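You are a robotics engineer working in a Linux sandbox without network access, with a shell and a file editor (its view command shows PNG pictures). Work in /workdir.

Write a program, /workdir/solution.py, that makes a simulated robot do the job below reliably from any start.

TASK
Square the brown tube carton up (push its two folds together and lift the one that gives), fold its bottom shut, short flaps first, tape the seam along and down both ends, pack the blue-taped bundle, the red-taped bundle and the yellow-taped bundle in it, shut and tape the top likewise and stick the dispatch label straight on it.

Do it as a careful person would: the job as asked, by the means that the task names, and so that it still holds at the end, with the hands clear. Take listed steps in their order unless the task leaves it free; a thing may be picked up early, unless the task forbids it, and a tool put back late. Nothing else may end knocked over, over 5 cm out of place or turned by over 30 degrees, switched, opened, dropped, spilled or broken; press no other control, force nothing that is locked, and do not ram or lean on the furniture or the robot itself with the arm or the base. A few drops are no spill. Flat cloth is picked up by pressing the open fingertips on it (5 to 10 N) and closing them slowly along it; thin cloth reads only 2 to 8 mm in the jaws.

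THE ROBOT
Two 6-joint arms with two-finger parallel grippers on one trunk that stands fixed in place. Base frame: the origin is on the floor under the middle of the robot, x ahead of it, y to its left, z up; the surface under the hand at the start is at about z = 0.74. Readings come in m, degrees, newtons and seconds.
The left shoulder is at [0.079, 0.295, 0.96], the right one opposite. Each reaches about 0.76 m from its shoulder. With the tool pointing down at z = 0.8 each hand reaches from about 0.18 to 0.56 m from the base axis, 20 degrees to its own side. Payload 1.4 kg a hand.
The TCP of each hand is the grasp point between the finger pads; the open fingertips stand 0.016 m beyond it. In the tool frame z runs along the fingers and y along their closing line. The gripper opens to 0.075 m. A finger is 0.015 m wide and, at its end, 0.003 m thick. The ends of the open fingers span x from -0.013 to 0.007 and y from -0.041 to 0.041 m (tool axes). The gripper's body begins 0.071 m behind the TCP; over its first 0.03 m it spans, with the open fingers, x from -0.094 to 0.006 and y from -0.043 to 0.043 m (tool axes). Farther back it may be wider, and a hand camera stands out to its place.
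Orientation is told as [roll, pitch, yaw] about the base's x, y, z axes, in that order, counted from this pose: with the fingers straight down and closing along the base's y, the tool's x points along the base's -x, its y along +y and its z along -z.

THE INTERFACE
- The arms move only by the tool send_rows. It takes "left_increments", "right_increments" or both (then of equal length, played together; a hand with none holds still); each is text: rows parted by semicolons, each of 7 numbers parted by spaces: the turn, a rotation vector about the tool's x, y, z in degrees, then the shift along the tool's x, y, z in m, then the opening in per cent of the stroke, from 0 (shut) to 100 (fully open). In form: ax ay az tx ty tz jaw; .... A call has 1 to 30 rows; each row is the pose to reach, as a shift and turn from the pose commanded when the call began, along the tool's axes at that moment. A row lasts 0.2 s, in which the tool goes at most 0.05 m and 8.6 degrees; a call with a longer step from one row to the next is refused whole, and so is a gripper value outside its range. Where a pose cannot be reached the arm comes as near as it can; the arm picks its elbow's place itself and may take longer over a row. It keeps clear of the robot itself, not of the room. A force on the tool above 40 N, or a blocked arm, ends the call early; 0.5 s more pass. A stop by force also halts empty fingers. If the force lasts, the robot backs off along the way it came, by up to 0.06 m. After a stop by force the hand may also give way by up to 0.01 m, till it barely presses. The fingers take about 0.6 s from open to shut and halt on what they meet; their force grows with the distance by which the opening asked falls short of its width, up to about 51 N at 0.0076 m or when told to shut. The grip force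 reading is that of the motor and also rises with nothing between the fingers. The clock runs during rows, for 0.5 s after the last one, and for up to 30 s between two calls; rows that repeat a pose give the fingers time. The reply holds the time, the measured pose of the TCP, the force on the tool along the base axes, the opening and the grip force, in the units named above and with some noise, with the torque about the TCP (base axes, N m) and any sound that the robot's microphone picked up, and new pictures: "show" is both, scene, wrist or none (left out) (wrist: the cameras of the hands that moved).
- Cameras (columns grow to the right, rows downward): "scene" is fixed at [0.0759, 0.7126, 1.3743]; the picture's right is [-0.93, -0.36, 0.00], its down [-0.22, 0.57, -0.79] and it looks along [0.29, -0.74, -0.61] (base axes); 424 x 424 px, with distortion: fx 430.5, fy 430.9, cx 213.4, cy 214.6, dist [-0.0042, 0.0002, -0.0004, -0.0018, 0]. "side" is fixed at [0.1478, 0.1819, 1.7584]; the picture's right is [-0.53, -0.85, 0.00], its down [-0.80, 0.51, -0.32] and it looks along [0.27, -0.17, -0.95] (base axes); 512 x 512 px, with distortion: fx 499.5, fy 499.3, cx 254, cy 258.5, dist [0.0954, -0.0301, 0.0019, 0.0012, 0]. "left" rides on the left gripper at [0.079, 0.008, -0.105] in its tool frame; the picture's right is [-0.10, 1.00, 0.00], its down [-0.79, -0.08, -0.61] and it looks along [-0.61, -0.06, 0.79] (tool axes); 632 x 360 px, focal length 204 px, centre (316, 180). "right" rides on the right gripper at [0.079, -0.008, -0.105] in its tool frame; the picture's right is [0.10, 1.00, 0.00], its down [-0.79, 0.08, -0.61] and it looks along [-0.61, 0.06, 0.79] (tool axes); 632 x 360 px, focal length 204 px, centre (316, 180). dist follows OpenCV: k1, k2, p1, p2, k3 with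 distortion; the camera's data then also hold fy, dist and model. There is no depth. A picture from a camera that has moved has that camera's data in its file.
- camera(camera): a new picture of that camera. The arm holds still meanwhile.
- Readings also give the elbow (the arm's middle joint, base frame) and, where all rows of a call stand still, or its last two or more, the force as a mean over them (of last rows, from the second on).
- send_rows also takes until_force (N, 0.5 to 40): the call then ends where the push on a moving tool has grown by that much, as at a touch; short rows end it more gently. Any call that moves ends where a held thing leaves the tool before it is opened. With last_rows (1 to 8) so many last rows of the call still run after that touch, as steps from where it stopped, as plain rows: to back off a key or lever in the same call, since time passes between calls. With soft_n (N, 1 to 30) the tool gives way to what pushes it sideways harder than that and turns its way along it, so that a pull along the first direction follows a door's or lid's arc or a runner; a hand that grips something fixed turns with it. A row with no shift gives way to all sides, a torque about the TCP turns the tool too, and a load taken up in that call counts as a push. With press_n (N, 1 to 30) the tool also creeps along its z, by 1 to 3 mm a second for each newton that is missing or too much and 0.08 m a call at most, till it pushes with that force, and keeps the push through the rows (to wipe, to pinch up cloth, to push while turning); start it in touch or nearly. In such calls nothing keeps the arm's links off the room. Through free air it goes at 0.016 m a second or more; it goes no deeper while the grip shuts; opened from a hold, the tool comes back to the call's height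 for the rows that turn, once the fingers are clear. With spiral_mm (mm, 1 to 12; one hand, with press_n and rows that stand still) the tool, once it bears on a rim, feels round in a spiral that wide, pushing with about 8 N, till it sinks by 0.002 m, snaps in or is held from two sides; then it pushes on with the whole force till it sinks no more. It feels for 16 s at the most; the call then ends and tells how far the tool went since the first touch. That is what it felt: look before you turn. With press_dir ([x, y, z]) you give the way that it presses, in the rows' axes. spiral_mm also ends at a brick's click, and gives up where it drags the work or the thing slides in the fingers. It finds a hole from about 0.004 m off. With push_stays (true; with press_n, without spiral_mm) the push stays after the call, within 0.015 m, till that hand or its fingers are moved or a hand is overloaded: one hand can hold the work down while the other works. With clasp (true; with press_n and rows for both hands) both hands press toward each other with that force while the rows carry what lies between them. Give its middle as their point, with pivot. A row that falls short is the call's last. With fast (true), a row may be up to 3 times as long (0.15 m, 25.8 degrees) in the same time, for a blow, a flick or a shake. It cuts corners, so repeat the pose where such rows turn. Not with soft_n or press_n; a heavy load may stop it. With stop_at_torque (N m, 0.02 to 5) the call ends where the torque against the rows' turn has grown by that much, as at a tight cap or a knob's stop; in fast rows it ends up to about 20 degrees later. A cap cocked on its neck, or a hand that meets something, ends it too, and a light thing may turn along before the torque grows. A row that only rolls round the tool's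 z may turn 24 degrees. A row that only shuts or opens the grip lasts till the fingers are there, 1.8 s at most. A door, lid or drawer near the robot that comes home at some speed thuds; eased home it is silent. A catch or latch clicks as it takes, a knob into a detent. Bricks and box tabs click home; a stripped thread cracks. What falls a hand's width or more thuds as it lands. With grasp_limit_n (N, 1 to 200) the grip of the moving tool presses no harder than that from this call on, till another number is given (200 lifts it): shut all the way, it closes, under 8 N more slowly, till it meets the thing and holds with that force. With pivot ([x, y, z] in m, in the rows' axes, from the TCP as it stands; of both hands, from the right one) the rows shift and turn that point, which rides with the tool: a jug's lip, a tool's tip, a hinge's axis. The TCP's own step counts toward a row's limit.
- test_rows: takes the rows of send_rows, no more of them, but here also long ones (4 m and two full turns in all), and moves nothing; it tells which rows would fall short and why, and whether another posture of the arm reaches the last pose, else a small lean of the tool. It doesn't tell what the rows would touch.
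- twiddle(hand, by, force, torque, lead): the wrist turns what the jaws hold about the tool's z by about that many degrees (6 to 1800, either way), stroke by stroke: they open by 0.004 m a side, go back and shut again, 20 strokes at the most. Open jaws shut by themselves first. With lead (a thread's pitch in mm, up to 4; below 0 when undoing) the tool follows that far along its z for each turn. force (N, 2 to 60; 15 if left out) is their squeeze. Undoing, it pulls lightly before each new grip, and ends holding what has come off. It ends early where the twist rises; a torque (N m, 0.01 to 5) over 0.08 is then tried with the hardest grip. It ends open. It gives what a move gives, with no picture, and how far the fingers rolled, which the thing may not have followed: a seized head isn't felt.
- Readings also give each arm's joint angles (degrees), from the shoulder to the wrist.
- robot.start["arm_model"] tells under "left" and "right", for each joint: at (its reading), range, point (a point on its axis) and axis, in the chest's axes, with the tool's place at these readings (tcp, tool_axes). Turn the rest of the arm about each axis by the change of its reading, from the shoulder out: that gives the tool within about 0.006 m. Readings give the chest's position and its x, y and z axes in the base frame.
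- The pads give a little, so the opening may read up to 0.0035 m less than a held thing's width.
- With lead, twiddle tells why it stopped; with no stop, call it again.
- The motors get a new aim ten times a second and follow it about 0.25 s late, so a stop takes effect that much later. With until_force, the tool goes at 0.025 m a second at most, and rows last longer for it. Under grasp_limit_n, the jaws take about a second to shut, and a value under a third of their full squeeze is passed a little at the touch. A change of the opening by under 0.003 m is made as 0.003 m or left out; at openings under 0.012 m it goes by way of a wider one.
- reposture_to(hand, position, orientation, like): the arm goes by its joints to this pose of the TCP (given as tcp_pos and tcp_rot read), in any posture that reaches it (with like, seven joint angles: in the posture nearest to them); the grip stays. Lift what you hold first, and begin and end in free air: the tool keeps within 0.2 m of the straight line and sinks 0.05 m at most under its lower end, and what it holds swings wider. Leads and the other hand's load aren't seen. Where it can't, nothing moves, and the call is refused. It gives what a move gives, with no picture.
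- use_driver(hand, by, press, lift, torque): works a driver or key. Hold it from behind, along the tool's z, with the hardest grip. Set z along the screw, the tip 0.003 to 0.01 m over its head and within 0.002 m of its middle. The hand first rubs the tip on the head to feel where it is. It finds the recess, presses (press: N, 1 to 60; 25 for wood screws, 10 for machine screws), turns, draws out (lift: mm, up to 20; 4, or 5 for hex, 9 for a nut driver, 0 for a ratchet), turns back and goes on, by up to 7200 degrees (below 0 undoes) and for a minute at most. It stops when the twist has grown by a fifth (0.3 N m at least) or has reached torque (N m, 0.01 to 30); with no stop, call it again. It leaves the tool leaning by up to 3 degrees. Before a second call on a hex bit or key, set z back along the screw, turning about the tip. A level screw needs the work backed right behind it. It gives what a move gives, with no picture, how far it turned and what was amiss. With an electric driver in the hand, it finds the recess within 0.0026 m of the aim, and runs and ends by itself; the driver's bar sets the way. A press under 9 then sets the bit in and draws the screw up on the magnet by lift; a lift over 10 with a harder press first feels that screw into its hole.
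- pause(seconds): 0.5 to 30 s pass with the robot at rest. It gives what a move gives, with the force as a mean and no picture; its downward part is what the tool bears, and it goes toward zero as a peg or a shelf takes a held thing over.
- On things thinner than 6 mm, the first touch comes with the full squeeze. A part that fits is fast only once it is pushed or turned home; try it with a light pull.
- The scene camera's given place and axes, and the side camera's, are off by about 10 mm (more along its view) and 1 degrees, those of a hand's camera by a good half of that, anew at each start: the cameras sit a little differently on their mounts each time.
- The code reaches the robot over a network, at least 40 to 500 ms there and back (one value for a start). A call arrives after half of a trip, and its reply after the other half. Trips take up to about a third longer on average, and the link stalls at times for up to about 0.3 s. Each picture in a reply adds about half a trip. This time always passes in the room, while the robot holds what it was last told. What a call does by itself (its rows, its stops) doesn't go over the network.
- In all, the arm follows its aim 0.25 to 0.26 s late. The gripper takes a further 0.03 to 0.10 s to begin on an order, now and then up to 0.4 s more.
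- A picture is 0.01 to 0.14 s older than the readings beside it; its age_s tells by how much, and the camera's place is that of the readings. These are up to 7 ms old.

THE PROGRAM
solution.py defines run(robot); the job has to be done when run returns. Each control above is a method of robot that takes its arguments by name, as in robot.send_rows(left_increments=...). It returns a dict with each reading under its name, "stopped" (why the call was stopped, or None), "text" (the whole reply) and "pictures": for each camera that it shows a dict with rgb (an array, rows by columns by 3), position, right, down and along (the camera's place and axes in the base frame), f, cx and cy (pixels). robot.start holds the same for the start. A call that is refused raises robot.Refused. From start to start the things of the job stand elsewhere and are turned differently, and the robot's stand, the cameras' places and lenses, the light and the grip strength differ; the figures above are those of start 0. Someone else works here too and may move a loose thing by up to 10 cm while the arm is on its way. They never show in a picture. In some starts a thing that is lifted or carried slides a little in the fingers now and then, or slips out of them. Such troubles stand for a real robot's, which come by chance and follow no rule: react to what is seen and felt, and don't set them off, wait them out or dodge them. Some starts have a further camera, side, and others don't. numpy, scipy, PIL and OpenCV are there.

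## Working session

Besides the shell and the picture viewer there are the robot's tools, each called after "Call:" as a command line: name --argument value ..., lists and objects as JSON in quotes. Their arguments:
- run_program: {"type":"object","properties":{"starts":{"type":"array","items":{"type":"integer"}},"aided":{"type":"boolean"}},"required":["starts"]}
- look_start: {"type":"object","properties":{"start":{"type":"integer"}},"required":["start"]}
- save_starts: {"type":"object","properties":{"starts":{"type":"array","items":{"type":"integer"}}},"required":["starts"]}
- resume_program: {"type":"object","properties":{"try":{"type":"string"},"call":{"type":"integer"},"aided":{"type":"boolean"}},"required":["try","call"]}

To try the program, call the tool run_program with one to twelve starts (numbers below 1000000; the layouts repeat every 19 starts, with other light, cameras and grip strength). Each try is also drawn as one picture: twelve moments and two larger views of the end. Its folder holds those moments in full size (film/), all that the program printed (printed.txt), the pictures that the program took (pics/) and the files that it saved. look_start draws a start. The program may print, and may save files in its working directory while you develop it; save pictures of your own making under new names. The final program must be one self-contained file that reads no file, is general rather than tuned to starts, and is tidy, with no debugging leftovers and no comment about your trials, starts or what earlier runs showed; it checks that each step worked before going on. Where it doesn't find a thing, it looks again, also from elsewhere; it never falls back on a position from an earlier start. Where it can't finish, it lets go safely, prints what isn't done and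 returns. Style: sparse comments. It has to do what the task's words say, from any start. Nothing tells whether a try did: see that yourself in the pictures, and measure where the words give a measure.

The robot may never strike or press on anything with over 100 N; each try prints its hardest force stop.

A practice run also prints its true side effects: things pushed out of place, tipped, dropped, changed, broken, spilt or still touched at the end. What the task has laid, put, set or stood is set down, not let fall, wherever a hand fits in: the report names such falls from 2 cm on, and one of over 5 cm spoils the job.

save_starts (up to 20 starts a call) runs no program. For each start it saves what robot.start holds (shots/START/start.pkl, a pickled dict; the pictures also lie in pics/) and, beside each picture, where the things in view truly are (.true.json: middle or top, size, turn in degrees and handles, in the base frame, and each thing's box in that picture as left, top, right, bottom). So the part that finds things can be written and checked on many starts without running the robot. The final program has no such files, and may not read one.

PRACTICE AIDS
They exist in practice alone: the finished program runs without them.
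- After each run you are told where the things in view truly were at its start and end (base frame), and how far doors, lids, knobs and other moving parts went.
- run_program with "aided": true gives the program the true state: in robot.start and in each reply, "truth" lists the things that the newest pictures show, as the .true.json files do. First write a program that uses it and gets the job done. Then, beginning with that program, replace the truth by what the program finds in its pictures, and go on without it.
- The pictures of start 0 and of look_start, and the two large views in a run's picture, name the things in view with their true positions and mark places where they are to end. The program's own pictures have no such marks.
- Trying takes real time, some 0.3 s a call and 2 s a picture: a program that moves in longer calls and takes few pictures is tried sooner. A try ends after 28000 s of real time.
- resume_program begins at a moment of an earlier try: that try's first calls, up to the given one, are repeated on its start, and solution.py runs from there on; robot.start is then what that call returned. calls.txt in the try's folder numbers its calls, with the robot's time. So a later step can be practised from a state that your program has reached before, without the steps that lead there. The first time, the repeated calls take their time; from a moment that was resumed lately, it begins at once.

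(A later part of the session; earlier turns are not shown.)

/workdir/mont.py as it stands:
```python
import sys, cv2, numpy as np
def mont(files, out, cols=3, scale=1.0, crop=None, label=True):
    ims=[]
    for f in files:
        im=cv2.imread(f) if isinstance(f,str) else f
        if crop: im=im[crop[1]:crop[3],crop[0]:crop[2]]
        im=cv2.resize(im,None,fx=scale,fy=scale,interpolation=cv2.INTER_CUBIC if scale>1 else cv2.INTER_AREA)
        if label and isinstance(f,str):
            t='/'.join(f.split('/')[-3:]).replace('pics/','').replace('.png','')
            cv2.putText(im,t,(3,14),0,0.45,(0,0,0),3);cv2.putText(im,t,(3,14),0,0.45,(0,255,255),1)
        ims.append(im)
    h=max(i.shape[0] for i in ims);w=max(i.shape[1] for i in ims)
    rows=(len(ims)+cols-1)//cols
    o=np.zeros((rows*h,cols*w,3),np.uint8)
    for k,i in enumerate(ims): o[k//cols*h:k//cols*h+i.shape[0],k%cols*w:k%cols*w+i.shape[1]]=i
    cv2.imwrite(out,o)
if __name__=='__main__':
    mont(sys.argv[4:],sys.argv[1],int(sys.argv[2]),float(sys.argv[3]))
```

```bash
cd /workdir; ls runs | tr '\n' ' '; for r in 036 061 062 063 064 065 069; do echo "#### $r"; sed -n '/^def run/,$p' runs/${r}_start5/solution.py; done
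```

```text
002_start11 003_start8 004_start17 005_start17 006_start17 007_start17 008_start17 009_start17 010_start17 011_start17 012_start17 013_start17 014_start9 015_start9 016_start9 017_start5 018_start5 019_start5 020_start5 021_start5 022_start5 023_start5 024_start5 025_start5 026_start5 027_start5 028_start5 029_start5 030_start1 031_start4 032_start4 033_start4 034_start4 035_start4 036_start5 037_start5 038_start5 039_start5 040_start5 041_start5 042_start5 043_start5 044_start5 045_start5 046_start5 047_start5 048_start5 049_start5 050_start5 051_start5 052_start5 053_start5 054_start5 055_start5 056_start5 057_start5 058_start5 059_start5 060_start5 061_start5 062_start5 063_start5 064_start5 065_start5 066_start5 067_start5 068_start5 069_start5 070_start5 071_start5 072_start5 073_start5 074_start5 075_start5 076_start5 077_start5 078_start5 079_start5 080_start5 081_start5 082_start5 083_start5 084_start5 085_start5 086_start0 086_start6 #### 036
def run(robot):
    robot = Spy(robot); A = Arms(robot); restore(A)
    C = Pose((0.472,-0.082,0.742), rz(-92)); u = C.R[:,0]
    RL = tool_axes((0,-1,-0.68),(-1,0,0)); Apt = C@vec(-0.123,0,0.002)
    def at(a, f, down=0, out=0):
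        c, s = math.cos(math.radians(a)), math.sin(math.radians(a))
        RR = tool_axes((0.15,np.interp(a,(90,115),(0.27,-0.15)),-1),(-1,0,0))
        p = C@vec(0.12,0,0.001) + (u*c+UP*s)*0.146 + (u*s-UP*c)*(0.006+out)
        chk('right', at_tip(p,RR))
        return pushing('right', at_tip(p, RR), -f*u-UP*down)
    A.move(left=pushing('left', at_tip(Apt,RL), 1.5*u), speed=0.04); st(A,'lean'); tr(A, ('left',))
    A.move(right=[at(a,1.5,d) for a,d in ((95,0),(100,0.3),(105,0.7),(110,1),(115,1.5))], speed=0.04); st(A,'115'); tr(A, ('left',))
    A.move(right=at(117,0.5,3), speed=0.04); st(A,'down'); tr(A, ('left',))
    l = A.read('left'); A.move(left=[l.moved(0,0.1,0.005), l.moved(0,0.22,0.12)], speed=0.1); st(A,'alone',['right']); tr(A, ('left',))
    for top in (135,150,165):
        A.move(right=[at(a,0.3,3) for a in np.arange(120,top+1,5)], speed=0.06); st(A,str(top),['right']); T = tr(A, ('left',))
        c = T['brown tube carton']; C = Pose(c['centre'], rz(c['yaw']))
        A.move(right=[at(a,0.3,1) for a in np.arange(top,109,-5)]+[at(a,0) for a in np.arange(105,59,-10)], speed=0.06); T = tr(A, ('left',), 'rest')
        c = T['brown tube carton']; C = Pose(c['centre'], rz(c['yaw']))
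        A.move(right=[at(a,0.7,1) for a in np.arange(70,120,5)], speed=0.05); tr(A, ('left',), 'again')
#### 061
def run(robot):
    robot = Spy(robot); A = Arms(robot); restore(A)
    A.grip(left=40,right=0)
    S = toward(frame(tr(A,('scene','side'))), vec(0,1,0)); u = S.R[:,0]
    body, fl = boxes_of(S,[55,0,40,0]); n = flap(S,3,0).R[:,0]
    def hold(a, lean, f=0, out=0, r=0.058):
        F = flap(S,2,a); R = aim(heading(u), lean); g = Pose(F@vec(0.002+out,0,r)-n*0.015-R@LENS, R); chk('right',g)
        return pushing('right', g, -f*F.R[:,0], LENS)
    best = max((min(solve('left',flap(S,3,a)@flap(S,3,0).inv()@at_tip(flap(S,3,0)@vec(0,0,0.058)+u*0.088+UP*up, aim(heading(-u),l)))[1] for a,up in ((0,0.045),(0,0),(40,0),(75,0))),l) for l in range(60,86,3)); print(best)
    G = flap(S,3,0).inv()@at_tip(flap(S,3,0)@vec(0,0,0.058)+u*0.088, aim(heading(-u),best[1]))
    A.go('right', hold(40,72,out=0.035), body+fl)
    A.go('left', (flap(S,3,0)@G).moved(0,0,0.045), body+fl); A.move(left=flap(S,3,0)@G, speed=0.06); A.grip(left=0); st(A,'pinch'); tr(A,('side',))
    for ws in (((40,72,0),(55,75,3),(70,78,4),(85,78,4)),((90,62,4),),((95,46,5),),((100,40,5),)):
        A.move(right=[hold(*w) for w in ws], speed=0.05, spin=20); st(A,str(ws[-1]),['right']); T=tr(A,('side',))
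    if min(T['brown tube carton %s bottom flap'%s]['now'] for s in ('left','right'))<85: return
    for aa in ((0,10,20),(30,40)):
        A.move(left=[pushing('left',flap(S,3,a)@G,(0,0,-7)) for a in aa], speed=0.05, spin=20); st(A,str(aa),['left']); tr(A,('side',))
    A.move(right=[hold(90,46).moved(0,0,0.03).moved(-n*0.015),hold(90,46).moved(-u*0.05-n*0.03+UP*0.1)], speed=0.1); tr(A,('side',))
    for aa in ((50,60),(70,80)):
        A.move(left=[pushing('left',flap(S,3,a)@G,(0,0,-7)) for a in aa], speed=0.05, spin=20); st(A,str(aa),['left']); tr(A,('side',))
#### 062
def run(robot):
    robot = Spy(robot); A = Arms(robot); restore(A)
    S = toward(frame(tr(A,('scene','side'))), vec(0,1,0)); u = S.R[:,0]
    G = flap(S,3,0).inv()@at_tip(flap(S,3,0)@vec(0,0,0.058)+u*0.088, aim(heading(-u),72))
    body, fl = boxes_of(S,[90,0,90,80])
    A.go('right', Pose((0.36,-0.42,1.0),aim(0,10)), body+fl)
    E = Pose((0.45,-0.05,S.p[2]), rz(150))
    A.move(left=[pushing('left',flap(S,3,a)@G,(0,0,-f)) for a,f in ((65,5),(50,3))], speed=0.06); tr(A,('side',))
    A.move(left=[pushing('left',flap(S.blend(E,t),3,50)@G,(0,0,-2.5)) for t in np.linspace(0,1,7)], speed=0.06, spin=20); st(A,'yawed',['left'])
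    A.move(left=[pushing('left',flap(E,3,a)@G,(0,0,-7)) for a in (50,65,80)], speed=0.06)
    S = toward(frame(tr(A,('scene','side'))), vec(-1,0,0)); print(S); u = S.R[:,0]; body, fl = boxes_of(S,[90,0,90,80])
    def face(h, k, a, f=0, r=0.066, out=0, along=0, yaw=0):
        F = flap(S,k,a); n = flap(S,k,0).R[:,0]; g = at_tip(F@vec(0.006+out,0,r)+u*along, aim(heading(-n)+yaw, 55)); chk(h,g)
        return pushing(h, g, -f*F.R[:,0])
    A.go('right', face('right',1,0,out=0.03), body+fl)
    for aa,f in (((0,10,20),5),((35,50),6),((70,90),7),((90,),10)):
        A.move(right=[face('right',1,a,f) for a in aa], speed=0.05); st(A,str(aa[-1])); T=tr(A,('side',))
    A.move(left=[pushing('left',flap(S,3,a)@G,(0,0,-f)) for a,f in ((60,4),(42,0))], speed=0.06); A.grip(left=30); A.move(left=flap(S,3,42)@G@Pose((0,0,-0.06)), speed=0.08); tr(A,('side',))
    A.grip(left=0); body, fl = boxes_of(S,[90,90,90,38])
    A.go('left', face('left',3,38,out=0.03,along=0.06,yaw=30), body+fl)
    for aa,f in (((38,50),4),((70,90),7),((90,),10)):
        A.move(left=[face('left',3,a,f,along=0.06,yaw=30) for a in aa], speed=0.05); st(A,str(aa[-1])); T=tr(A,('side',))
    A.move(left=[face('left',3,a,along=0.06,yaw=30) for a in (80,60,40,20)], right=[face('right',1,a) for a in (80,60,40,20)], speed=0.08); tr(A,('side','scene'))
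#### 063
def run(robot):
    robot = Spy(robot); A = Arms(robot); restore(A)
    S = toward(frame(tr(A,('scene','side'))), vec(-1,0,0)); u = S.R[:,0]; body, fl = boxes_of(S,[90,52,90,52]); obs = body+fl
    G = Pose((0.493,-0.498,0.769), rz(5)); N = Pose((-0.062,-0.017,-0.006), aim(0,10))
    g = G@N; A.go('right', g.moved(0,0,0.07), obs); A.grip(right=70); A.move(right=g.moved(0,0,0.03), speed=0.15); A.exact('right', g); A.grip(right=0)
    G2 = Pose((0.44,-0.40,0.769), rz(80)); H = N.inv()
    A.move(right=[loaded('right',(G.blend(G2,t)@N).moved(0,0,0.03),H) for t in (0,0.33,0.66,1)]+[G2@N], speed=0.08); A.grip(right=70)
    A.move(right=(G2@N).moved(0,0,0.09)); t = truth(robot.camera(camera='right'))['blue tape gun']; G2 = Pose(t['centre'], rz(t['yaw'])); print(G2)
    N = rgrip(0); g = G2@N; H = N.inv(); chk('right', g)
    A.go('right', g.moved(0,0,0.08), obs); A.move(right=g.moved(0,0,0.03), speed=0.15); A.exact('right', g); A.grip(right=0); st(A,'gun',['right'])
    A.move(right=loaded('right',g.moved(0,0,0.12),H), speed=0.1)
    A.go('right', loaded('right', gun_at(S,-0.18,0.0,75)@N, H), obs, held=heldballs(H,GUNB), speed=0.15); st(A,'ready',['right']); gun(A,('side','right'))
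    def strad(z, f=0): return pushing('left', at_tip(S@vec(0.085,0,z), aim(heading(-u),45)), (0,0,-f))
    A.grip(left=65); A.go('left', strad(0.08), obs)
    A.move(left=[strad(0.045),strad(0.03,8)], speed=0.06); tr(A,('side',)); A.move(left=strad(0.015,13), jaw=dict(left=45), speed=0.05); A.move(left=strad(0.005,18), jaw=dict(left=35), speed=0.05); st(A,'strad'); tr(A,('side','left'))
#### 064
def run(robot):
    robot = Spy(robot); A = Arms(robot); restore(A)
    S = toward(frame(tr(A,('scene','side'))), vec(-1,0,0)); u = S.R[:,0]
    N = rgrip(0); H = N.inv()
    def at(x,z,h,fx=0,fz=0):
        g = gun_at(S,x,z,h)@N; chk('right',g); return loaded('right', g, H, S.R@vec(fx,0,fz))
    def rep(tag):
        print(tag, 'roller', S.inv()@(A.read('right')@(H@ROLLER)), A.force('right'), 'gap', A.room('right').clearance(solve('right',A.read('right'))[0]).round()); everything(A,('side','left','scene'))
    A.move(right=[at(-0.16,-0.055,75),at(-0.14,-0.055,75)], speed=0.08); A.move(right=at(-0.134,-0.055,75,4), speed=0.03); rep('touch')
    A.move(right=at(-0.134,-0.005,75,4), speed=0.03); rep('up')
    A.move(right=[at(-0.131,0.009,75,3,-3),at(-0.122,0.013,72,0,-5),at(-0.09,0.013,72,0,-5)], speed=0.03); rep('top')
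#### 065
def run(robot):
    robot = Spy(robot); A = Arms(robot); restore(A)
    S = toward(frame(tr(A,('scene','side'))), vec(-1,0,0)); u = S.R[:,0]; n = -S.R[:,1]
    N = rgrip(0); H = N.inv()
    def at(x,z,h,fx=0,fz=0):
        g = gun_at(S,x,z,h)@N; chk('right',g); return loaded('right', g, H, S.R@vec(fx,0,fz))
    def rep(tag):
        print(tag, 'roller', S.inv()@(A.read('right')@(H@ROLLER)), A.force('right'), 'gap', A.room('right').clearance(solve('right',A.read('right'))[0]).round()); everything(A,('side','left'))
    A.move(right=at(-0.03,0.013,70,0,-5), speed=0.04); rep('top')
    def strad(z, f=0): return pushing('left', at_tip(S@vec(0.085,0,z), aim(heading(-u),45)), (0,0,-f))
    A.move(left=[strad(0.005,10),strad(0.01),strad(0.05)], speed=0.1); rep('let go')
    def aside(z, f=0): return pushing('left', at_tip(S@vec(0.02,-0.066,z), aim(heading(-n)+30,50)), (0,0,-f))
    A.move(left=aside(0.05), jaw=dict(left=0), speed=0.15); A.move(left=[aside(0.005),aside(0.003,12)], speed=0.08)
    A.move(right=[at(0.04,0.013,55,0,-5),at(0.11,0.013,35,0,-5)], speed=0.04); rep('end')
    A.move(right=[at(0.124,0.012,33,-1,-4),at(0.132,0.004,32,-3,-2),at(0.134,-0.01,32,-4),at(0.134,-0.055,32,-4)], speed=0.03); rep('down')
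    for h in (42,52,62):
        A.move(right=at(0.134,-0.055,h,-4), speed=0.03, spin=15); rep('h%d'%h)
    A.move(right=at(0.17,-0.055,62), speed=0.05); rep('off')
#### 069
def run(robot):
    robot = Spy(robot); A = Arms(robot); restore(A)
    S = Pose((0.449,-0.040,0.9215), rz(150))
    N = rgrip(0); H = N.inv()
    def at(x,z,h,fx=0,fz=0):
        g = gun_at(S,x,z,h)@N; chk('right',g); return loaded('right', g, H, S.R@vec(fx,0,fz))
    for h in (38,44,50,56):
        A.move(right=at(0.112,-0.06,h,-4), speed=0.03, spin=15); print(h)
    A.move(right=at(0.17,-0.055,56), speed=0.05)
    S = Pose((0.463,-0.049,0.922), rz(153)); body, fl = boxes_of(S,[90]*4); obs=body+fl
    A.move(left=A.read('left').moved(0.02,0.04,0.04), speed=0.1); A.go('left', HOME['left'], obs)
    g = Pose((0.44,-0.40,0.769), rz(78))@N
    A.go('right', loaded('right',g.moved(0,0,0.08),H), obs, held=heldballs(H,GUNB), speed=0.15); A.move(right=[loaded('right',g.moved(0,0,0.01),H),g], speed=0.06); A.grip(right=70); A.move(right=g.moved(0,0,0.09)); gun(A)
    A.go('left', view(A,'left',S@vec(0.12,0,-0.03),[S@vec(0.12+d,y,z) for d in (0.08,0.12) for y in (0,-0.05) for z in (0.05,0.08)],obs), obs); A.look('left'); tr(A,('scene','side'))
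```

```bash
cd /workdir; for r in 068 074 075 076 078 079 080 081 082 085; do echo "#### $r"; sed -n '/^def run/,$p' runs/${r}_start5/solution.py; done; echo; cat exp/cal.py; cat study.py
```

```text
#### 068
def run(robot):
    robot = Spy(robot); A = Arms(robot); restore(A)
    S = Pose((0.449,-0.040,0.9215), rz(150))
    N = rgrip(0); H = N.inv()
    def at(x,z,h,fx=0,fz=0):
        g = gun_at(S,x,z,h)@N; chk('right',g); return loaded('right', g, H, S.R@vec(fx,0,fz))
    def rep(tag):
        print(tag, 'roller', S.inv()@(A.read('right')@(H@ROLLER)), A.force('right'), S.R.T@A.felt('right',H@ROLLER))
    for x,z,fx,fz in ((0.118,0.015,0,-4),(0.124,0.013,0,-3),(0.128,0.008,0,-2),(0.128,0.0,0,-1),(0.126,-0.006,-2,0),(0.124,-0.012,-5,0),(0.124,-0.025,-7,0),(0.124,-0.04,-7,0),(0.124,-0.06,-7,0)):
        A.move(right=at(x,z,30,fx,fz), speed=0.02); rep('%.3f %.3f'%(x,z))
    everything(A,('side','left'))
#### 074
def run(robot):
    robot = Spy(robot); A = Arms(robot); restore(A)
    S = Pose((0.463,-0.049,0.922), rz(153)); body, fl = boxes_of(S,[90]*4); obs=body+fl
    A.go('left', HOME['left'], obs)
    def at(h, B, R, out=0, f=0, z=0):
        s = 1 if h=='left' else -1
        g = at_tip(B@vec(0,s*(0.0836+out),z), R); chk(h,g)
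        return pushing(h, g, -s*f*B.R[:,1])
    B = Pose((0.463,-0.049,0.90), rz(-27)); E = Pose((0.44,-0.13,0.90))
    rel = dict(left=rx(-50)@aim(0), right=rx(55)@aim(90))
    rel['left'] = aim(-75,50)
    A.grip(left=0, right=90)
    for h in HANDS: A.go(h, at(h,B,B.R@rel[h],0.035), obs)
    A.move(**{h:[at(h,B,B.R@rel[h],0.008)] for h in HANDS}, speed=0.08); A.move(**{h:[at(h,B,B.R@rel[h],0,3)] for h in HANDS}, speed=0.03); st(A,'clasp')
    A.move(**{h:[at(h,B.blend(E,t),B.blend(E,t).R@rel[h],0,3) for t in (0.33,0.66,1)] for h in HANDS}, speed=0.06); st(A,'moved'); cart(A)
    A.move(left=at('left',E,rel['left'],0.03), right=at('right',E,rel['right'],0.003), speed=0.05); A.go('left', Pose((0.3,0.4,1.0),aim(0,10)), [Box(E,(0.125,0.085,0.03))])
    piv = vec(E.p[0],E.p[1]+0.0836,TABLE)
    for ths in ((3,6,10),(15,20,25),(30,35,40,45,50)):
        A.move(right=[at('right',E.turned(rx(-t),piv),rx(-0.3*t)@rel['right'],-0.002) for t in ths], speed=0.05); st(A,'t%d'%ths[-1],['right']); cart(A)
    robot.pause(seconds=1); cart(A)
#### 075
def run(robot):
    robot = Spy(robot); A = Arms(robot); restore(A)
    P = lambda th: Pose((0.43,-0.046,TABLE), rx(-th))
    B = [Box(P(0)@Pose((0,-0.0836,0.091)),(0.1235,0.0836,0.091))]
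    RL = aim(-80,65,-90); RR = aim(90,55)
    L = lambda th,b,out=0: at_tip(P(th)@vec(0,out,b), RL)
    R = lambda th,b=0.155: at_tip(P(th)@vec(0,-0.167,b), rx(-0.3*th)@RR)
    A.go('left', L(0,0.045,0.03), B); A.move(left=L(0,0.045,0.003), right=R(0), speed=0.05)
    A.move(left=[L(t,0.045) for t in (0,5,10,15,20)], right=[R(t) for t in (0,5,10,15,20)], speed=0.05); st(A,'20'); cart(A)
    A.move(left=[L(20,0.045,0.02), L(45,0.15)], speed=0.12); cart(A)
    A.move(right=[R(t) for t in (25,30,35,40,45)], speed=0.05); st(A,'45'); cart(A)
    A.move(left=[L(t,0.15) for t in (55,65)], speed=0.06); cart(A)
    A.move(left=[L(t,0.155) for t in (72,80)], speed=0.06); cart(A)
    A.move(left=L(82,0.24), speed=0.05); st(A,'out'); cart(A)
#### 076
def run(robot):
    robot = Spy(robot); A = Arms(robot); restore(A)
    K = Pose((0.424,0.069,0.8235)); B = [Box(K@Pose((0,-0.037,0)),(0.124,0.094,0.084))]
    A.move(left=A.cmd['left'].moved(0,0.0,0.12)); A.go('left', Pose((0.3,0.42,1.0),aim(0,10)), B)
    CORN = np.array([(a*0.124,b,c*0.084) for a in (1,-1) for b in (0.057,-0.131) for c in (1,-1)]); hinge = vec(0,-0.0505,0.0818)
    head,cam,yaw1,u,bend = -30,-1,90,0,20
    f = vec(-math.sin(math.radians(head)), math.cos(math.radians(head)), 0)
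    G = at_tip((u,-0.1305+0.035,0.0818), tool_axes(f, cam*np.cross(f,UP)))
    def carried(t, tilt, lift):
        R = rz(yaw1*t) @ rx(-tilt)
        p = K.p + t*(vec(0.40,0.05,0)-K.p); p[2] = 0.74 + lift - (CORN@R.T)[:,2].min()
        return Pose(p,R)
    first = K@G.turned(rx(-bend), hinge)
    A.grip(right=70); A.go('right', first.moved(0,0,-0.012)@Pose((0,0,-0.06)), B); A.move(right=first.moved(0,0,-0.012), speed=0.06)
    A.move(right=first, jaw=dict(right=0), hold=3); st(A,'pinch',['right'])
    A.move(right=[pushing('right',carried(t*t, bend+(90-bend)*min(1,1.3*t), 0.03)@G,(0,0,1)) for t in np.linspace(0,1,7)], speed=0.08, spin=25); cart(A)
    A.move(right=carried(1,90,0)@G, speed=0.04); A.grip(right=60); A.move(right=A.cmd['right'].moved(0,0,0.06), speed=0.08)
    T = tr(A,('scene','side')); c = T['brown tube carton inside']; S = Pose((*c['top'][:2],0.848), rz(c['yaw'])); S = toward(S, vec(0,1,0)); print(S)
    body, fl = boxes_of(S,[0]*4); obs = body+fl
    A.go('right', HOME['right'], obs)
    for name, slot in (('blue',1),('red',-1),('yellow',0)):
        T = {}
        for cam in ('scene','side','left'): T.update(truth(robot.camera(camera=cam)))
        b = T[name+'-taped bundle']; c = T['brown tube carton inside']; S = toward(Pose((*c['top'][:2],0.848), rz(c['yaw'])), vec(0,1,0)); print(name, b['centre'], b['yaw'], S)
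        y = wrap(b['yaw']+90,180)-90
        g = Pose((*b['centre'][:2],0.768), aim(y)); chk('left',g)
        A.grip(left=75); A.go('left', g.moved(0,0,0.07), obs); A.move(left=g.moved(0,0,0.02),speed=0.1); A.exact('left', g); A.grip(left=0, options=dict(grasp_limit_n=25)); st(A,'got',['left'])
        held = np.array([(x,0,0.01,0.026) for x in np.linspace(-0.09,0.09,7)])
        w = lambda P: pushing('left',P,(0,0,3.9),vec(0,0,0))
        A.move(left=w(g.moved(0,0,0.06)), speed=0.1)
        R0 = aim(heading(-S.R[:,0]))
        put = lambda off,z,tilt=0,lean=0,along=0: Pose(S@vec(along,off,0)*vec(1,1,0)+vec(0,0,z), turn(S.R[:,0],tilt)@R0@ry(-lean))
        top = put(0,1.005,0,20,-0.015); chk('left',top); print(top.R[:,2])
        A.go('left', w(top), obs, held=held, speed=0.18)
        way = [put(0,0.965,0,20,-0.015),put(0,0.955,0,15,0.004),put(0,0.925,0,0,0.004),put(0,0.87),put(slot*0.02,0.83,slot*8),put(slot*0.044,0.795,slot*17)]; chk('left',*way)
        A.move(left=[w(p) for p in way], speed=0.06); st(A,'in',['left']); robot.camera(camera='side')
        A.move(left=put(slot*0.044,0.777,slot*17), speed=0.04); st(A,'down',['left'])
        A.grip(left=62); A.move(left=[A.cmd['left']@Pose((0,0,-0.04)), put(0,0.88), put(0,0.94,0,5), put(0,0.98,0,15)], speed=0.1)
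    T = {}
    for cam in ('scene','side','left'): T.update(truth(robot.camera(camera=cam)))
    print([(n,t['centre'],t['yaw'],t['tilt']) for n,t in T.items() if 'bundle' in n]); tr(A)
#### 078
def run(robot):
    robot = Spy(robot); A = Arms(robot); restore(A)
    S = Pose((0.396,0.054,0.848), rz(89)); body, fl = boxes_of(S,[0]*4); obs = body+fl
    w = lambda P: pushing('left',P,(0,0,3.9),vec(0,0,0))
    def take(g):
        A.grip(left=80); A.go('left', g.moved(0,0,0.08), obs); A.move(left=g.moved(0,0,0.02),speed=0.1); A.exact('left', g); A.grip(left=0, options=dict(grasp_limit_n=25)); st(A,'got',['left'])
    for name, slot in (('blue',1),('red',-1),('yellow',0)):
        T = seen(A,('scene','side'))
        b = T[name+'-taped bundle']; c = T['brown tube carton inside']; S = toward(Pose((*c['top'][:2],0.848), rz(c['yaw'])), vec(0,1,0)); print(name, b['centre'], b['yaw'], S)
        y = wrap(b['yaw']+90,180)
        if name=='yellow':
            R = aim(y,25); g = Pose((*b['centre'][:2],0.768), R); chk('left',g); take(g)
            e = Pose((0.42,0.32,0.768), rz(-y)@R); A.move(left=[w(g.moved(0,0,0.03)),w(e.moved(0,0,0.03)),e], speed=0.1); A.grip(left=100); A.move(left=e.moved(0,0,0.08))
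            b = seen(A,('side','scene','left'))[name+'-taped bundle']; y = wrap(b['yaw']+90,180)
        g = Pose((*b['centre'][:2],0.768), aim(y)); chk('left',g); take(g)
        held = np.array([(x,0,0.01,0.026) for x in np.linspace(-0.09,0.09,7)])
        A.move(left=w(g.moved(0,0,0.06)), speed=0.1)
        R0 = aim(heading(-S.R[:,0]))
        put = lambda off,z,tilt=0,lean=0,along=0: Pose(S@vec(along,off,0)*vec(1,1,0)+vec(0,0,z), turn(S.R[:,0],tilt)@R0@ry(-lean))
        top = put(0,1.005,0,20,-0.015); chk('left',top)
        A.go('left', w(top), obs, held=held, speed=0.18); t = seen(A,('side','left'))[name+'-taped bundle']; print('top', t['centre'], t['yaw'], t['tilt'], A.read('left')@vec(0,0,0.0105))
        way = [put(0,0.965,0,20,-0.015),put(0,0.955,0,15,0.004),put(0,0.925,0,0,0.004),put(0,0.87),put(slot*0.02,0.83,slot*8),put(slot*0.044,0.795,slot*17)]; chk('left',*way)
        A.move(left=[w(p) for p in way], speed=0.06); st(A,'in',['left']); robot.camera(camera='side')
        A.move(left=put(slot*0.044,0.777,slot*17), speed=0.04); st(A,'down',['left'])
        A.grip(left=62); A.move(left=[A.cmd['left']@Pose((0,0,-0.04)), put(0,0.88), put(0,0.94,0,5), put(0,0.98,0,15)], speed=0.1)
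    T = seen(A,('scene','side','left'))
    print([(n,t['centre'],t['yaw'],t['tilt']) for n,t in T.items() if 'bundle' in n]); tr(A)
#### 079
def run(robot):
    robot = Spy(robot); A = Arms(robot); restore(A)
    S,_ = top(A, vec(0,-1,0)); A.grip(left=0,right=0)
    ramp(A,'left',S,[0]*4); S,_ = top(A, vec(0,1,0)); body, fl = boxes_of(S,[0,0,50,0])
    A.go('left',HOME['left'].moved(0,0.08,0),body+fl)
    ramp(A,'right',S,[0,0,50,0]); S,_ = top(A, vec(0,1,0))
    A.grip(left=40); u = S.R[:,0]
    body, fl = boxes_of(S,[50,0,45,0]); n = flap(S,3,0).R[:,0]
    def hold(a, lean, f=0, out=0, r=0.058):
        F = flap(S,2,a); R = aim(heading(u), lean); g = Pose(F@vec(0.002+out,0,r)-n*0.015-R@LENS, R); chk('right',g)
        return pushing('right', g, -f*F.R[:,0], LENS)
    best = max((min(solve('left',flap(S,3,a)@flap(S,3,0).inv()@at_tip(flap(S,3,0)@vec(0,0,0.058)+u*0.088+UP*up, aim(heading(-u),l)))[1] for a,up in ((0,0.045),(0,0),(40,0),(75,0))),l) for l in range(54,86,3)); print(best)
    G = flap(S,3,0).inv()@at_tip(flap(S,3,0)@vec(0,0,0.058)+u*0.088, aim(heading(-u),best[1]))
    A.go('right', hold(40,72,out=0.035), body+fl)
    A.go('left', (flap(S,3,0)@G).moved(0,0,0.045), body+fl); A.move(left=flap(S,3,0)@G, speed=0.06); A.grip(left=0, options=dict(grasp_limit_n=200)); st(A,'pinch'); tr(A,('side',))
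    for ws in (((40,72,0),(55,75,3),(70,78,4),(85,78,4)),((90,62,4),),((95,46,5),),((100,40,5),)):
        A.move(right=[hold(*w) for w in ws], speed=0.05, spin=20); T=tr(A,('side',))
    for aa in ((0,10,20),(30,40)):
        A.move(left=[pushing('left',flap(S,3,a)@G,(0,0,-7)) for a in aa], speed=0.05, spin=20); tr(A,('side',))
    A.move(right=[hold(90,46).moved(0,0,0.03).moved(-n*0.015),hold(90,46).moved(-u*0.05-n*0.03+UP*0.1)], speed=0.1); tr(A,('side',))
    A.move(left=[pushing('left',flap(S,3,a)@G,(0,0,-7)) for a in (50,60,70,80)], speed=0.05, spin=20); st(A,'80',['left']); tr(A,('side',))
    body, fl = boxes_of(S,[90,0,90,80])
    A.go('right', Pose((0.36,-0.42,1.0),aim(0,10)), body+fl)
    E = Pose((0.45,-0.04,S.p[2]), rz(150))
    A.move(left=[pushing('left',flap(S,3,a)@G,(0,0,-f)) for a,f in ((65,5),(50,3))], speed=0.06); tr(A,('side',))
    for ts in ((0.17,0.33,0.5),(0.67,0.83,1)):
        A.move(left=[pushing('left',flap(S.blend(E,t),3,50)@G,(0,0,-2.5)) for t in ts], speed=0.06, spin=20); st(A,'yawed',['left']); tr(A,('side',))
#### 080
def run(robot):
    robot = Spy(robot); A = Arms(robot); restore(A)
    S = Pose((0.399,0.0505,0.8455), rz(89))
    A.grip(left=40); u = S.R[:,0]
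    body, fl = boxes_of(S,[50,0,45,0]); n = flap(S,3,0).R[:,0]
    def hold(a, lean, f=0, out=0, r=0.058):
        F = flap(S,2,a); R = aim(heading(u), lean); g = Pose(F@vec(0.002+out,0,r)-n*0.015-R@LENS, R); chk('right',g)
        return pushing('right', g, -f*F.R[:,0], LENS)
    best = max((min(solve('left',flap(S,3,a)@flap(S,3,0).inv()@at_tip(flap(S,3,0)@vec(0,0,0.058)+u*0.088+UP*up, aim(heading(-u),l)))[1] for a,up in ((0,0.045),(0,0),(40,0),(75,0))),l) for l in range(54,86,3)); print(best)
    G = flap(S,3,0).inv()@at_tip(flap(S,3,0)@vec(0,0,0.058)+u*0.088, aim(heading(-u),best[1]))
    A.go('right', hold(40,72,out=0.035), body+fl)
    A.go('left', (flap(S,3,0)@G).moved(0,0,0.045), body+fl); A.move(left=flap(S,3,0)@G, speed=0.06); A.grip(left=0, options=dict(grasp_limit_n=200)); st(A,'pinch'); tr(A,('side',))
    for ws in (((40,72,0),(55,75,3),(70,78,4),(85,78,4)),((90,62,4),),((95,46,5),),((100,40,5),)):
        A.move(right=[hold(*w) for w in ws], speed=0.05, spin=20); T=tr(A,('side',))
    for aa in ((0,10,20),(30,40)):
        A.move(left=[pushing('left',flap(S,3,a)@G,(0,0,-7)) for a in aa], speed=0.05, spin=20); tr(A,('side',))
    A.move(right=[hold(90,46).moved(0,0,0.03).moved(-n*0.015),hold(90,46).moved(-u*0.05-n*0.03+UP*0.1)], speed=0.1); tr(A,('side',))
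    A.move(left=[pushing('left',flap(S,3,a)@G,(0,0,-7)) for a in (50,60,70,80)], speed=0.05, spin=20); st(A,'80',['left']); tr(A,('side',))
    body, fl = boxes_of(S,[90,0,90,80])
    A.go('right', Pose((0.36,-0.42,1.0),aim(0,10)), body+fl)
    E = Pose((0.45,-0.04,S.p[2]), rz(150))
    A.move(left=[pushing('left',flap(S,3,a)@G,(0,0,-f)) for a,f in ((65,5),(50,3))], speed=0.06); tr(A,('side',))
    for ts in ((0.17,0.33,0.5),(0.67,0.83,1)):
        A.move(left=[pushing('left',flap(S.blend(E,t),3,50)@G,(0,0,-2.5)) for t in ts], speed=0.06, spin=20); st(A,'yawed',['left']); tr(A,('side',))
#### 081
def run(robot):
    robot = Spy(robot); A = Arms(robot); restore(A)
    S = Pose((0.433,-0.041,0.8455), rz(146)); u = S.R[:,0]
    G = flap(S,3,0).inv()@at_tip(flap(S,3,0)@vec(0,0,0.058)+u*0.088, aim(heading(-u),78))
    body, fl = boxes_of(S,[90,0,90,52])
    def face(h, k, a, f=0, r=0.066, out=0, along=0, yaw=0):
        F = flap(S,k,a); n = flap(S,k,0).R[:,0]; g = at_tip(F@vec(0.006+out,0,r)+u*along, aim(heading(-n)+yaw, 55)); chk(h,g)
        return pushing(h, g, -f*F.R[:,0])
    A.go('right', face('right',1,0,out=0.03), body+fl)
    A.move(left=[pushing('left',flap(S,3,a)@G,(0,0,-7)) for a in (50,60)], speed=0.06)
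    for aa,f in (((0,10,20),5),((35,50),6),((70,90),7),((90,),10)):
        A.move(right=[face('right',1,a,f) for a in aa], speed=0.05); T=tr(A,('side',))
    A.move(left=[pushing('left',flap(S,3,a)@G,(0,0,-f)) for a,f in ((55,4),(42,0))], speed=0.06); A.grip(left=30); A.move(left=flap(S,3,42)@G@Pose((0,0,-0.06)), speed=0.08); tr(A,('side',))
    A.grip(left=0); body, fl = boxes_of(S,[90,90,90,38])
    A.go('left', face('left',3,38,out=0.03,along=0.06,yaw=30), body+fl)
    for aa,f in (((38,50),4),((70,90),7),((90,),10)):
        A.move(left=[face('left',3,a,f,along=0.06,yaw=30) for a in aa], speed=0.05); T=tr(A,('side',))
    A.move(left=[face('left',3,a,along=0.06,yaw=30) for a in (80,60,40,20)], right=[face('right',1,a) for a in (80,60,40,20)], speed=0.08)
    S,_ = top(A, vec(-1,0,0)); u = S.R[:,0]; body, fl = boxes_of(S,[90,52,90,52]); obs = body+fl; print(S)
    A.go('right', Pose((0.40,-0.42,0.9),aim(0,10)), obs)
    t = truth(robot.camera(camera='right'))['blue tape gun']; G2 = Pose(t['centre'], rz(t['yaw'])); print(G2)
    N = rgrip(0); g = G2@N; H = N.inv(); chk('right', g); A.grip(right=70)
    A.go('right', g.moved(0,0,0.08), obs); A.move(right=g.moved(0,0,0.03), speed=0.15); A.exact('right', g); A.grip(right=0, options=dict(grasp_limit_n=200)); st(A,'gun',['right'])
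    A.move(right=loaded('right',g.moved(0,0,0.12),H), speed=0.1)
    for h in (55,60,65,70,75,80):
        q = solve('right', gun_at(S,-0.134,-0.055,h)@N); print(h, q[0].round(), q[1].round(), Room('right',[FLOOR],held=heldballs(H,GUNB)).clearance(q[0]).round())
    A.go('right', loaded('right', gun_at(S,-0.18,0.0,75)@N, H), obs, held=heldballs(H,GUNB), speed=0.15); st(A,'ready',['right']); gun(A,('side','right'))
    def strad(z, f=0): return pushing('left', at_tip(S@vec(0.085,0,z), aim(heading(-u),45)), (0,0,-f))
    A.grip(left=65); A.go('left', strad(0.08), obs)
    A.move(left=[strad(0.045),strad(0.03,8)], speed=0.06); tr(A,('side',)); A.move(left=strad(0.015,13), jaw=dict(left=45), speed=0.05); A.move(left=strad(0.005,18), jaw=dict(left=35), speed=0.05); st(A,'strad'); tr(A,('side','left'))
    def at(x,z,h,fx=0,fz=0):
        g = gun_at(S,x,z,h)@N; chk('right',g); return loaded('right', g, H, S.R@vec(fx,0,fz))
    def rep(tag):
        print(tag, 'roller', S.inv()@(A.read('right')@(H@ROLLER)), A.force('right'), 'gap', A.room('right').clearance(solve('right',A.read('right'))[0]).round()); everything(A,('side','left'))
    A.move(right=[at(-0.16,-0.055,75),at(-0.14,-0.055,75)], speed=0.08); A.move(right=at(-0.134,-0.055,75,5), speed=0.03); rep('touch')
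    A.move(right=at(-0.134,-0.005,75,5), speed=0.03); rep('up')
    A.move(right=[at(-0.131,0.009,75,3,-3),at(-0.122,0.013,72,0,-5),at(-0.09,0.013,72,0,-5),at(-0.03,0.013,70,0,-5)], speed=0.03); rep('top')
#### 082
def run(robot):
    robot = Spy(robot); A = Arms(robot); restore(A)
    S = Pose((0.431,-0.031,0.8455), rz(148)); u = S.R[:,0]; n = -S.R[:,1]
    N = rgrip(0); H = N.inv(); body, fl = boxes_of(S,[90]*4); obs=body+fl
    def at(x,z,h,fx=0,fz=0):
        g = gun_at(S,x,z,h)@N; chk('right',g); return loaded('right', g, H, S.R@vec(fx,0,fz))
    def rep(tag):
        print(tag, 'roller', S.inv()@(A.read('right')@(H@ROLLER)), A.force('right'), S.R.T@A.felt('right',H@ROLLER))
    def strad(z, f=0): return pushing('left', at_tip(S@vec(0.085,0,z), aim(heading(-u),45)), (0,0,-f))
    A.move(left=[strad(0.005,10),strad(0.01),strad(0.05)], speed=0.1); rep('let go')
    def aside(z, f=0): return pushing('left', at_tip(S@vec(0.02,-0.066,z), aim(heading(-n)+30,50)), (0,0,-f))
    A.move(left=aside(0.05), jaw=dict(left=0), speed=0.15); A.move(left=[aside(0.005),aside(0.003,16)], speed=0.08)
    A.move(right=[at(0.04,0.013,55,0,-5),at(0.11,0.013,35,0,-5)], speed=0.04); rep('end')
    for x,z,fx,fz in ((0.118,0.015,0,-4),(0.124,0.013,0,-3),(0.128,0.008,0,-2),(0.128,0.0,0,-1),(0.126,-0.006,-2,0),(0.124,-0.012,-5,0),(0.124,-0.025,-6,0),(0.124,-0.04,-6,0),(0.124,-0.055,-6,0)):
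        A.move(right=at(x,z,30,fx,fz), speed=0.02); rep('%.3f %.3f'%(x,z))
    for h in (38,44,50,56):
        A.move(right=at(0.124,-0.055,h,-5), speed=0.03, spin=15); print(h)
    A.move(right=at(0.17,-0.05,56), speed=0.05)
    A.move(left=[aside(0.005),aside(0.05)], speed=0.1); A.go('left', HOME['left'], obs)
    g = Pose((0.46,-0.45,0.769), rz(78))@N
    A.go('right', loaded('right',g.moved(0,0,0.08),H), obs, held=heldballs(H,GUNB), speed=0.15); A.move(right=[loaded('right',g.moved(0,0,0.01),H),g], speed=0.06); A.grip(right=70); A.move(right=g.moved(0,0,0.09)); gun(A)
    S,T = top(A, vec(-1,0,0))
    A.go('left', view(A,'left',S@vec(0.12,0,-0.03),[S@vec(0.12+d,y,z) for d in (0.08,0.12) for y in (0,-0.05) for z in (0.08,0.12)],obs), obs); A.look('left')
    fd = [Box(Pose((0.72,-0.3,0.78)),(0.08,0.07,0.045))]
    A.go('right', view(A,'right',(0.66,-0.3,0.81),[vec(x,y,z) for x in (0.50,0.53) for y in (-0.3,-0.33) for z in (0.87,0.9)],obs+fd), obs+fd); r=robot.camera(camera='right')
    for n,t in truth(r).items():
        if 'label' in n or 'feeder' in n: print(t)
#### 085
def run(robot):
    robot = Spy(robot); A = Arms(robot); restore(A)
    S = Pose((0.431,-0.031,0.8455), rz(148)); u = S.R[:,0]; n = -S.R[:,1]
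    body, fl = boxes_of(S,[90]*4); obs=body+fl
    fd = [Box(Pose((0.711,-0.3,0.777)),(0.06,0.06,0.038)), Box(Pose((0.463,-0.454,0.769),rz(76)),(0.155,0.063,0.03))]
    g = at_tip((0.628+0.012,-0.3,0.815), aim(0,70,-90))
    A.grip(right=35); A.go('right', g@Pose((0,0,-0.05)), obs+fd)
    A.exact('right', g); A.grip(right=0)
    A.move(right=[g.moved(-0.01,0,0.015),g.moved(-0.05,0,0.07),g.moved(-0.08,0,0.13)], speed=0.06); lab(A,('right',))
    put = lambda dx,z,l=65: at_tip(S@vec(0.045-dx,0.038,z), aim(-32,l,-90))
    A.go('left', Pose((0.33,0.33,1.0),aim(0,10)), obs)
    A.go('right', put(0.02,0.09), obs+fd, speed=0.15); st(A,'over',['right'])
    def pad(x,z,f=0,y=0.038): return pushing('left', at_tip(S@vec(x,y,z), aim(-70,40)), (0,0,-f))
    A.grip(left=40); A.go('left', pad(-0.03,0.08,y=-0.03), obs); lab(A,('left','side'),S)
    for dx,z in ((0.017,0.06),(0.012,0.04),(0.006,0.022),(0,0.008)):
        A.move(right=put(dx,z), speed=0.04); lab(A,('left',),S)
    A.move(left=[pad(-0.025,0.03),pad(-0.025,0.004),pad(-0.025,0.002,5)], speed=0.06); st(A,'pad'); lab(A,('left',),S)
    A.grip(right=20); lab(A,('left',),S); A.move(right=[put(-0.03,0.012),put(-0.06,0.04)], speed=0.04); lab(A,('left','right'),S)
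    A.go('right', HOME['right'], obs)
    A.move(left=[pad(-0.045,0.002,5),pad(0.05,0.002,5)], speed=0.05); A.move(left=[pad(0.05,0.005),pad(0,0.08,y=-0.03)]); lab(A,('left','side'),S)

def run(robot):
    robot = Spy(robot); A = Arms(robot); T = truth(robot.start); rng = np.random.default_rng(1)
    c = T['brown tube carton']; C = Pose(c['centre'], rz(c['yaw'])); mid = C@vec(0.04,0,0)
    L = vec(*T['dispatch label']['centre']); fwd = rz(45 if L[1]>0 else 0)
    obs = [Box(Pose((0.5,0,0.76)),(1,1,0.06)), Box(Pose(L+fwd@vec(0.25,0.3,0), fwd),(0.2,0.3,0.28))]
    data = []
    def shot(cam):
        r = robot.camera(camera=cam); data.append(dict(cam=cam, pic=r['pictures'][cam], truth=r.get('truth'), read={k:v for k,v in A.last.items() if k not in ('pictures','truth')}, cmd={h:(A.cmd[h].p,A.cmd[h].R) for h in HANDS}))
    shot('scene')
    R, grid = aims(range(-150,151,10), range(-20,81,5), range(-100,101,10))
    for h in HANDS:
        s = 1 if h=='left' else -1
        A.go(OTHER[h], Pose((0.2,-s*0.6,1.0), aim(-s*60,10)), obs); n = 0
        while n < 26:
            tgt = mid + vec(rng.uniform(-0.05,0.15), rng.uniform(-0.15,0.15), 0)
            p = vec(rng.uniform(0.2,0.6), rng.uniform(-0.3,0.3)+0.1*s+mid[1], rng.uniform(0.92,1.15))
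            d = unit(tgt-p); dc = np.einsum('nij,i->nj', R@EYE[h].R, d)
            ok = (dc[:,2]>0.85)&(dc[:,1]<-0.1)
            if np.linalg.norm(tgt-p)>0.45 or not ok.any(): continue
            P = Pose(p-R[ok]@EYE[h].p, R[ok]); e = A.room(h,obs).ease(P); good = np.flatnonzero(e>25)
            if not len(good): continue
            g = P[rng.choice(good)]
            try: A.go(h, g, obs)
            except (Trouble, RuntimeError) as x: print(x); continue
            shot(h); n += 1
            if n%4==0:
                shot('scene')
                q = solve(h,g)[0]
                for sg in (1,-1):
                    A.move(**{h:[chain(h,q+sg*vec(2,2,2,3,3,3))[2],g]}, soft=True); shot(h)
    pickle.dump(dict(data=data, start={k:v for k,v in robot.start.items()}), open('cal.pkl','wb'))
import pickle,sys
exec(open('src/base.py').read()+open('src/space.py').read()+open('src/sight.py').read())
np.set_printoptions(precision=2, suppress=True, linewidth=200)
CARD=0.0036
def flat(C, th=2, g=(0.1305,0.1245,0.004)):
    c,s=math.cos(math.radians(th)),math.sin(math.radians(th))
    P=[vec(-0.12,0,0),vec(0.12,0,0),vec(0.12+0.16*c,0,0.16*s),vec(-0.12+0.16*c,0,0.16*s)]; out=[]
    for k in range(4):
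        a,b=P[k],P[(k+1)%4]; x=unit(b-a); L=np.linalg.norm(b-a); F=C@Pose(a,np.column_stack([x,(0,1,0),np.cross(x,(0,1,0))]))
        out+= [slab(F,(0,-0.0505,-CARD),(L,0.0505,0)), slab(F,(g[2],-g[k%2],-CARD),(L-g[2],g[k%2],0))]
    return out
def cam_pose(p): return Pose(p['position'], np.column_stack([p['right'],p['down'],p['along']]))
def rd(d,h): return Pose(d['read'][h+'_tcp_pos'], from_rpy(d['read'][h+'_tcp_rot']))
def ortho(P):
    u,_,v=np.linalg.svd(P.R); return Pose(P.p,u@v)
def nudge(v): return Pose(v[:3],from_rotvec(v[3:6]))
def load(run):
    D=pickle.load(open(run+'/cal.pkl','rb')); T={}
    for d in D['data']: T.update({t['name']:t for t in d['truth']})
    return D,T
def show(v,shapes,name):
    im=np.uint8(v.rgb[...,::-1]).copy(); im[v.hidden(0.4)>0]//=2
    im=cv2.resize(im,None,fx=1,fy=1)
    for col,sol in shapes:
        s=outline(v,sol)
        for p in v.project(between(np.vstack(sol),s)): cv2.circle(im,tuple(np.round(p).astype(int)),0,(0,255,0),-1)
    cv2.putText(im,name,(5,15),0,0.5,(0,255,255)); return im
if __name__=='__main__':
    run=sys.argv[1]; D,T=load(run); c=T['brown tube carton']; l=T['dispatch label']
    C=Pose((*c['centre'][:2],0.7436),rz(c['yaw'])); L=Pose((*l['centre'][:2],0.8152),rz(l['yaw']))
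    shapes=[('card',flat(C)),('white',[slab(L,(-0.038,-0.057,0),(0.038,0.057,0.0001))])]
    out=[]; ims=[]
    for i,d in enumerate(D['data']):
        h=d['cam']
        if h=='scene': continue
        P=ortho(cam_pose(d['pic'])); tool=rd(d,h)
        v=View(d['pic'],P,[tool@s for s in hand_solids(0.075)]); M=P.inv()@tool
        def world(x): return shapes,[P@nudge(x)]
        x=np.zeros(6)
        for rs in ((30,20),(12,6),(3,3)):
            v.solids=[P@nudge(x)@M@s for s in hand_solids(0.075)]
            f=adjust(lambda y:(shapes[:1] if rs[0]>20 else shapes,[P@nudge(y)]),x,[0.01]*3+[3]*3,[v],rs); x=f.values
        v.pose=P@nudge(x); v.solids=[v.pose@M@s for s in hand_solids(0.075)]
        print(i,h,joints_of(h,d['read']).round(),x[:3]*1000,x[3:],f.matched,'%.2f'%f.share,'%.2f'%np.median(np.abs(f.miss)),(f.doubt*[1000,1000,1000,1,1,1]))
        out.append((i,x,f.covariance,f.share)); ims.append(show(v,shapes,str(i)))
    pickle.dump(out,open(run+'/poses.pkl','wb'))
    cv2.imwrite('v/m.png',np.vstack([np.hstack(ims[i:i+3]) for i in (0,6,40)]))
```

```bash
cd /workdir; python3 mont.py v/m.png 3 0.62 shots/0/pics/*side.png shots/3/pics/*side.png shots/9/pics/*scene.png shots/12/pics/*scene.png shots/7/pics/*scene.png shots/2/pics/*scene.png 2>&1 | tail -3; ls shots/0 shots/0/pics; for i in $(seq 0 18) $(seq 119 137); do echo -n "$i:$(ls shots/$i/pics | grep -c side.png) "; done
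```

```text
shots/0:
pics
start.pkl

shots/0/pics:
000_left.json
000_left.png
000_left.true.json
000_right.json
000_right.png
000_right.true.json
000_scene.json
000_scene.png
000_scene.true.json
000_side.json
000_side.png
000_side.true.json
0:1 1:1 2:1 3:1 4:1 5:1 6:1 7:1 8:1 9:1 10:1 11:1 12:1 13:1 14:1 15:1 16:1 17:1 18:1 119:1 120:1 121:1 122:1 123:1 124:1 125:1 126:1 127:1 128:1 129:1 130:1 131:1 132:1 133:1 134:1 135:1 136:1 137:1 
```

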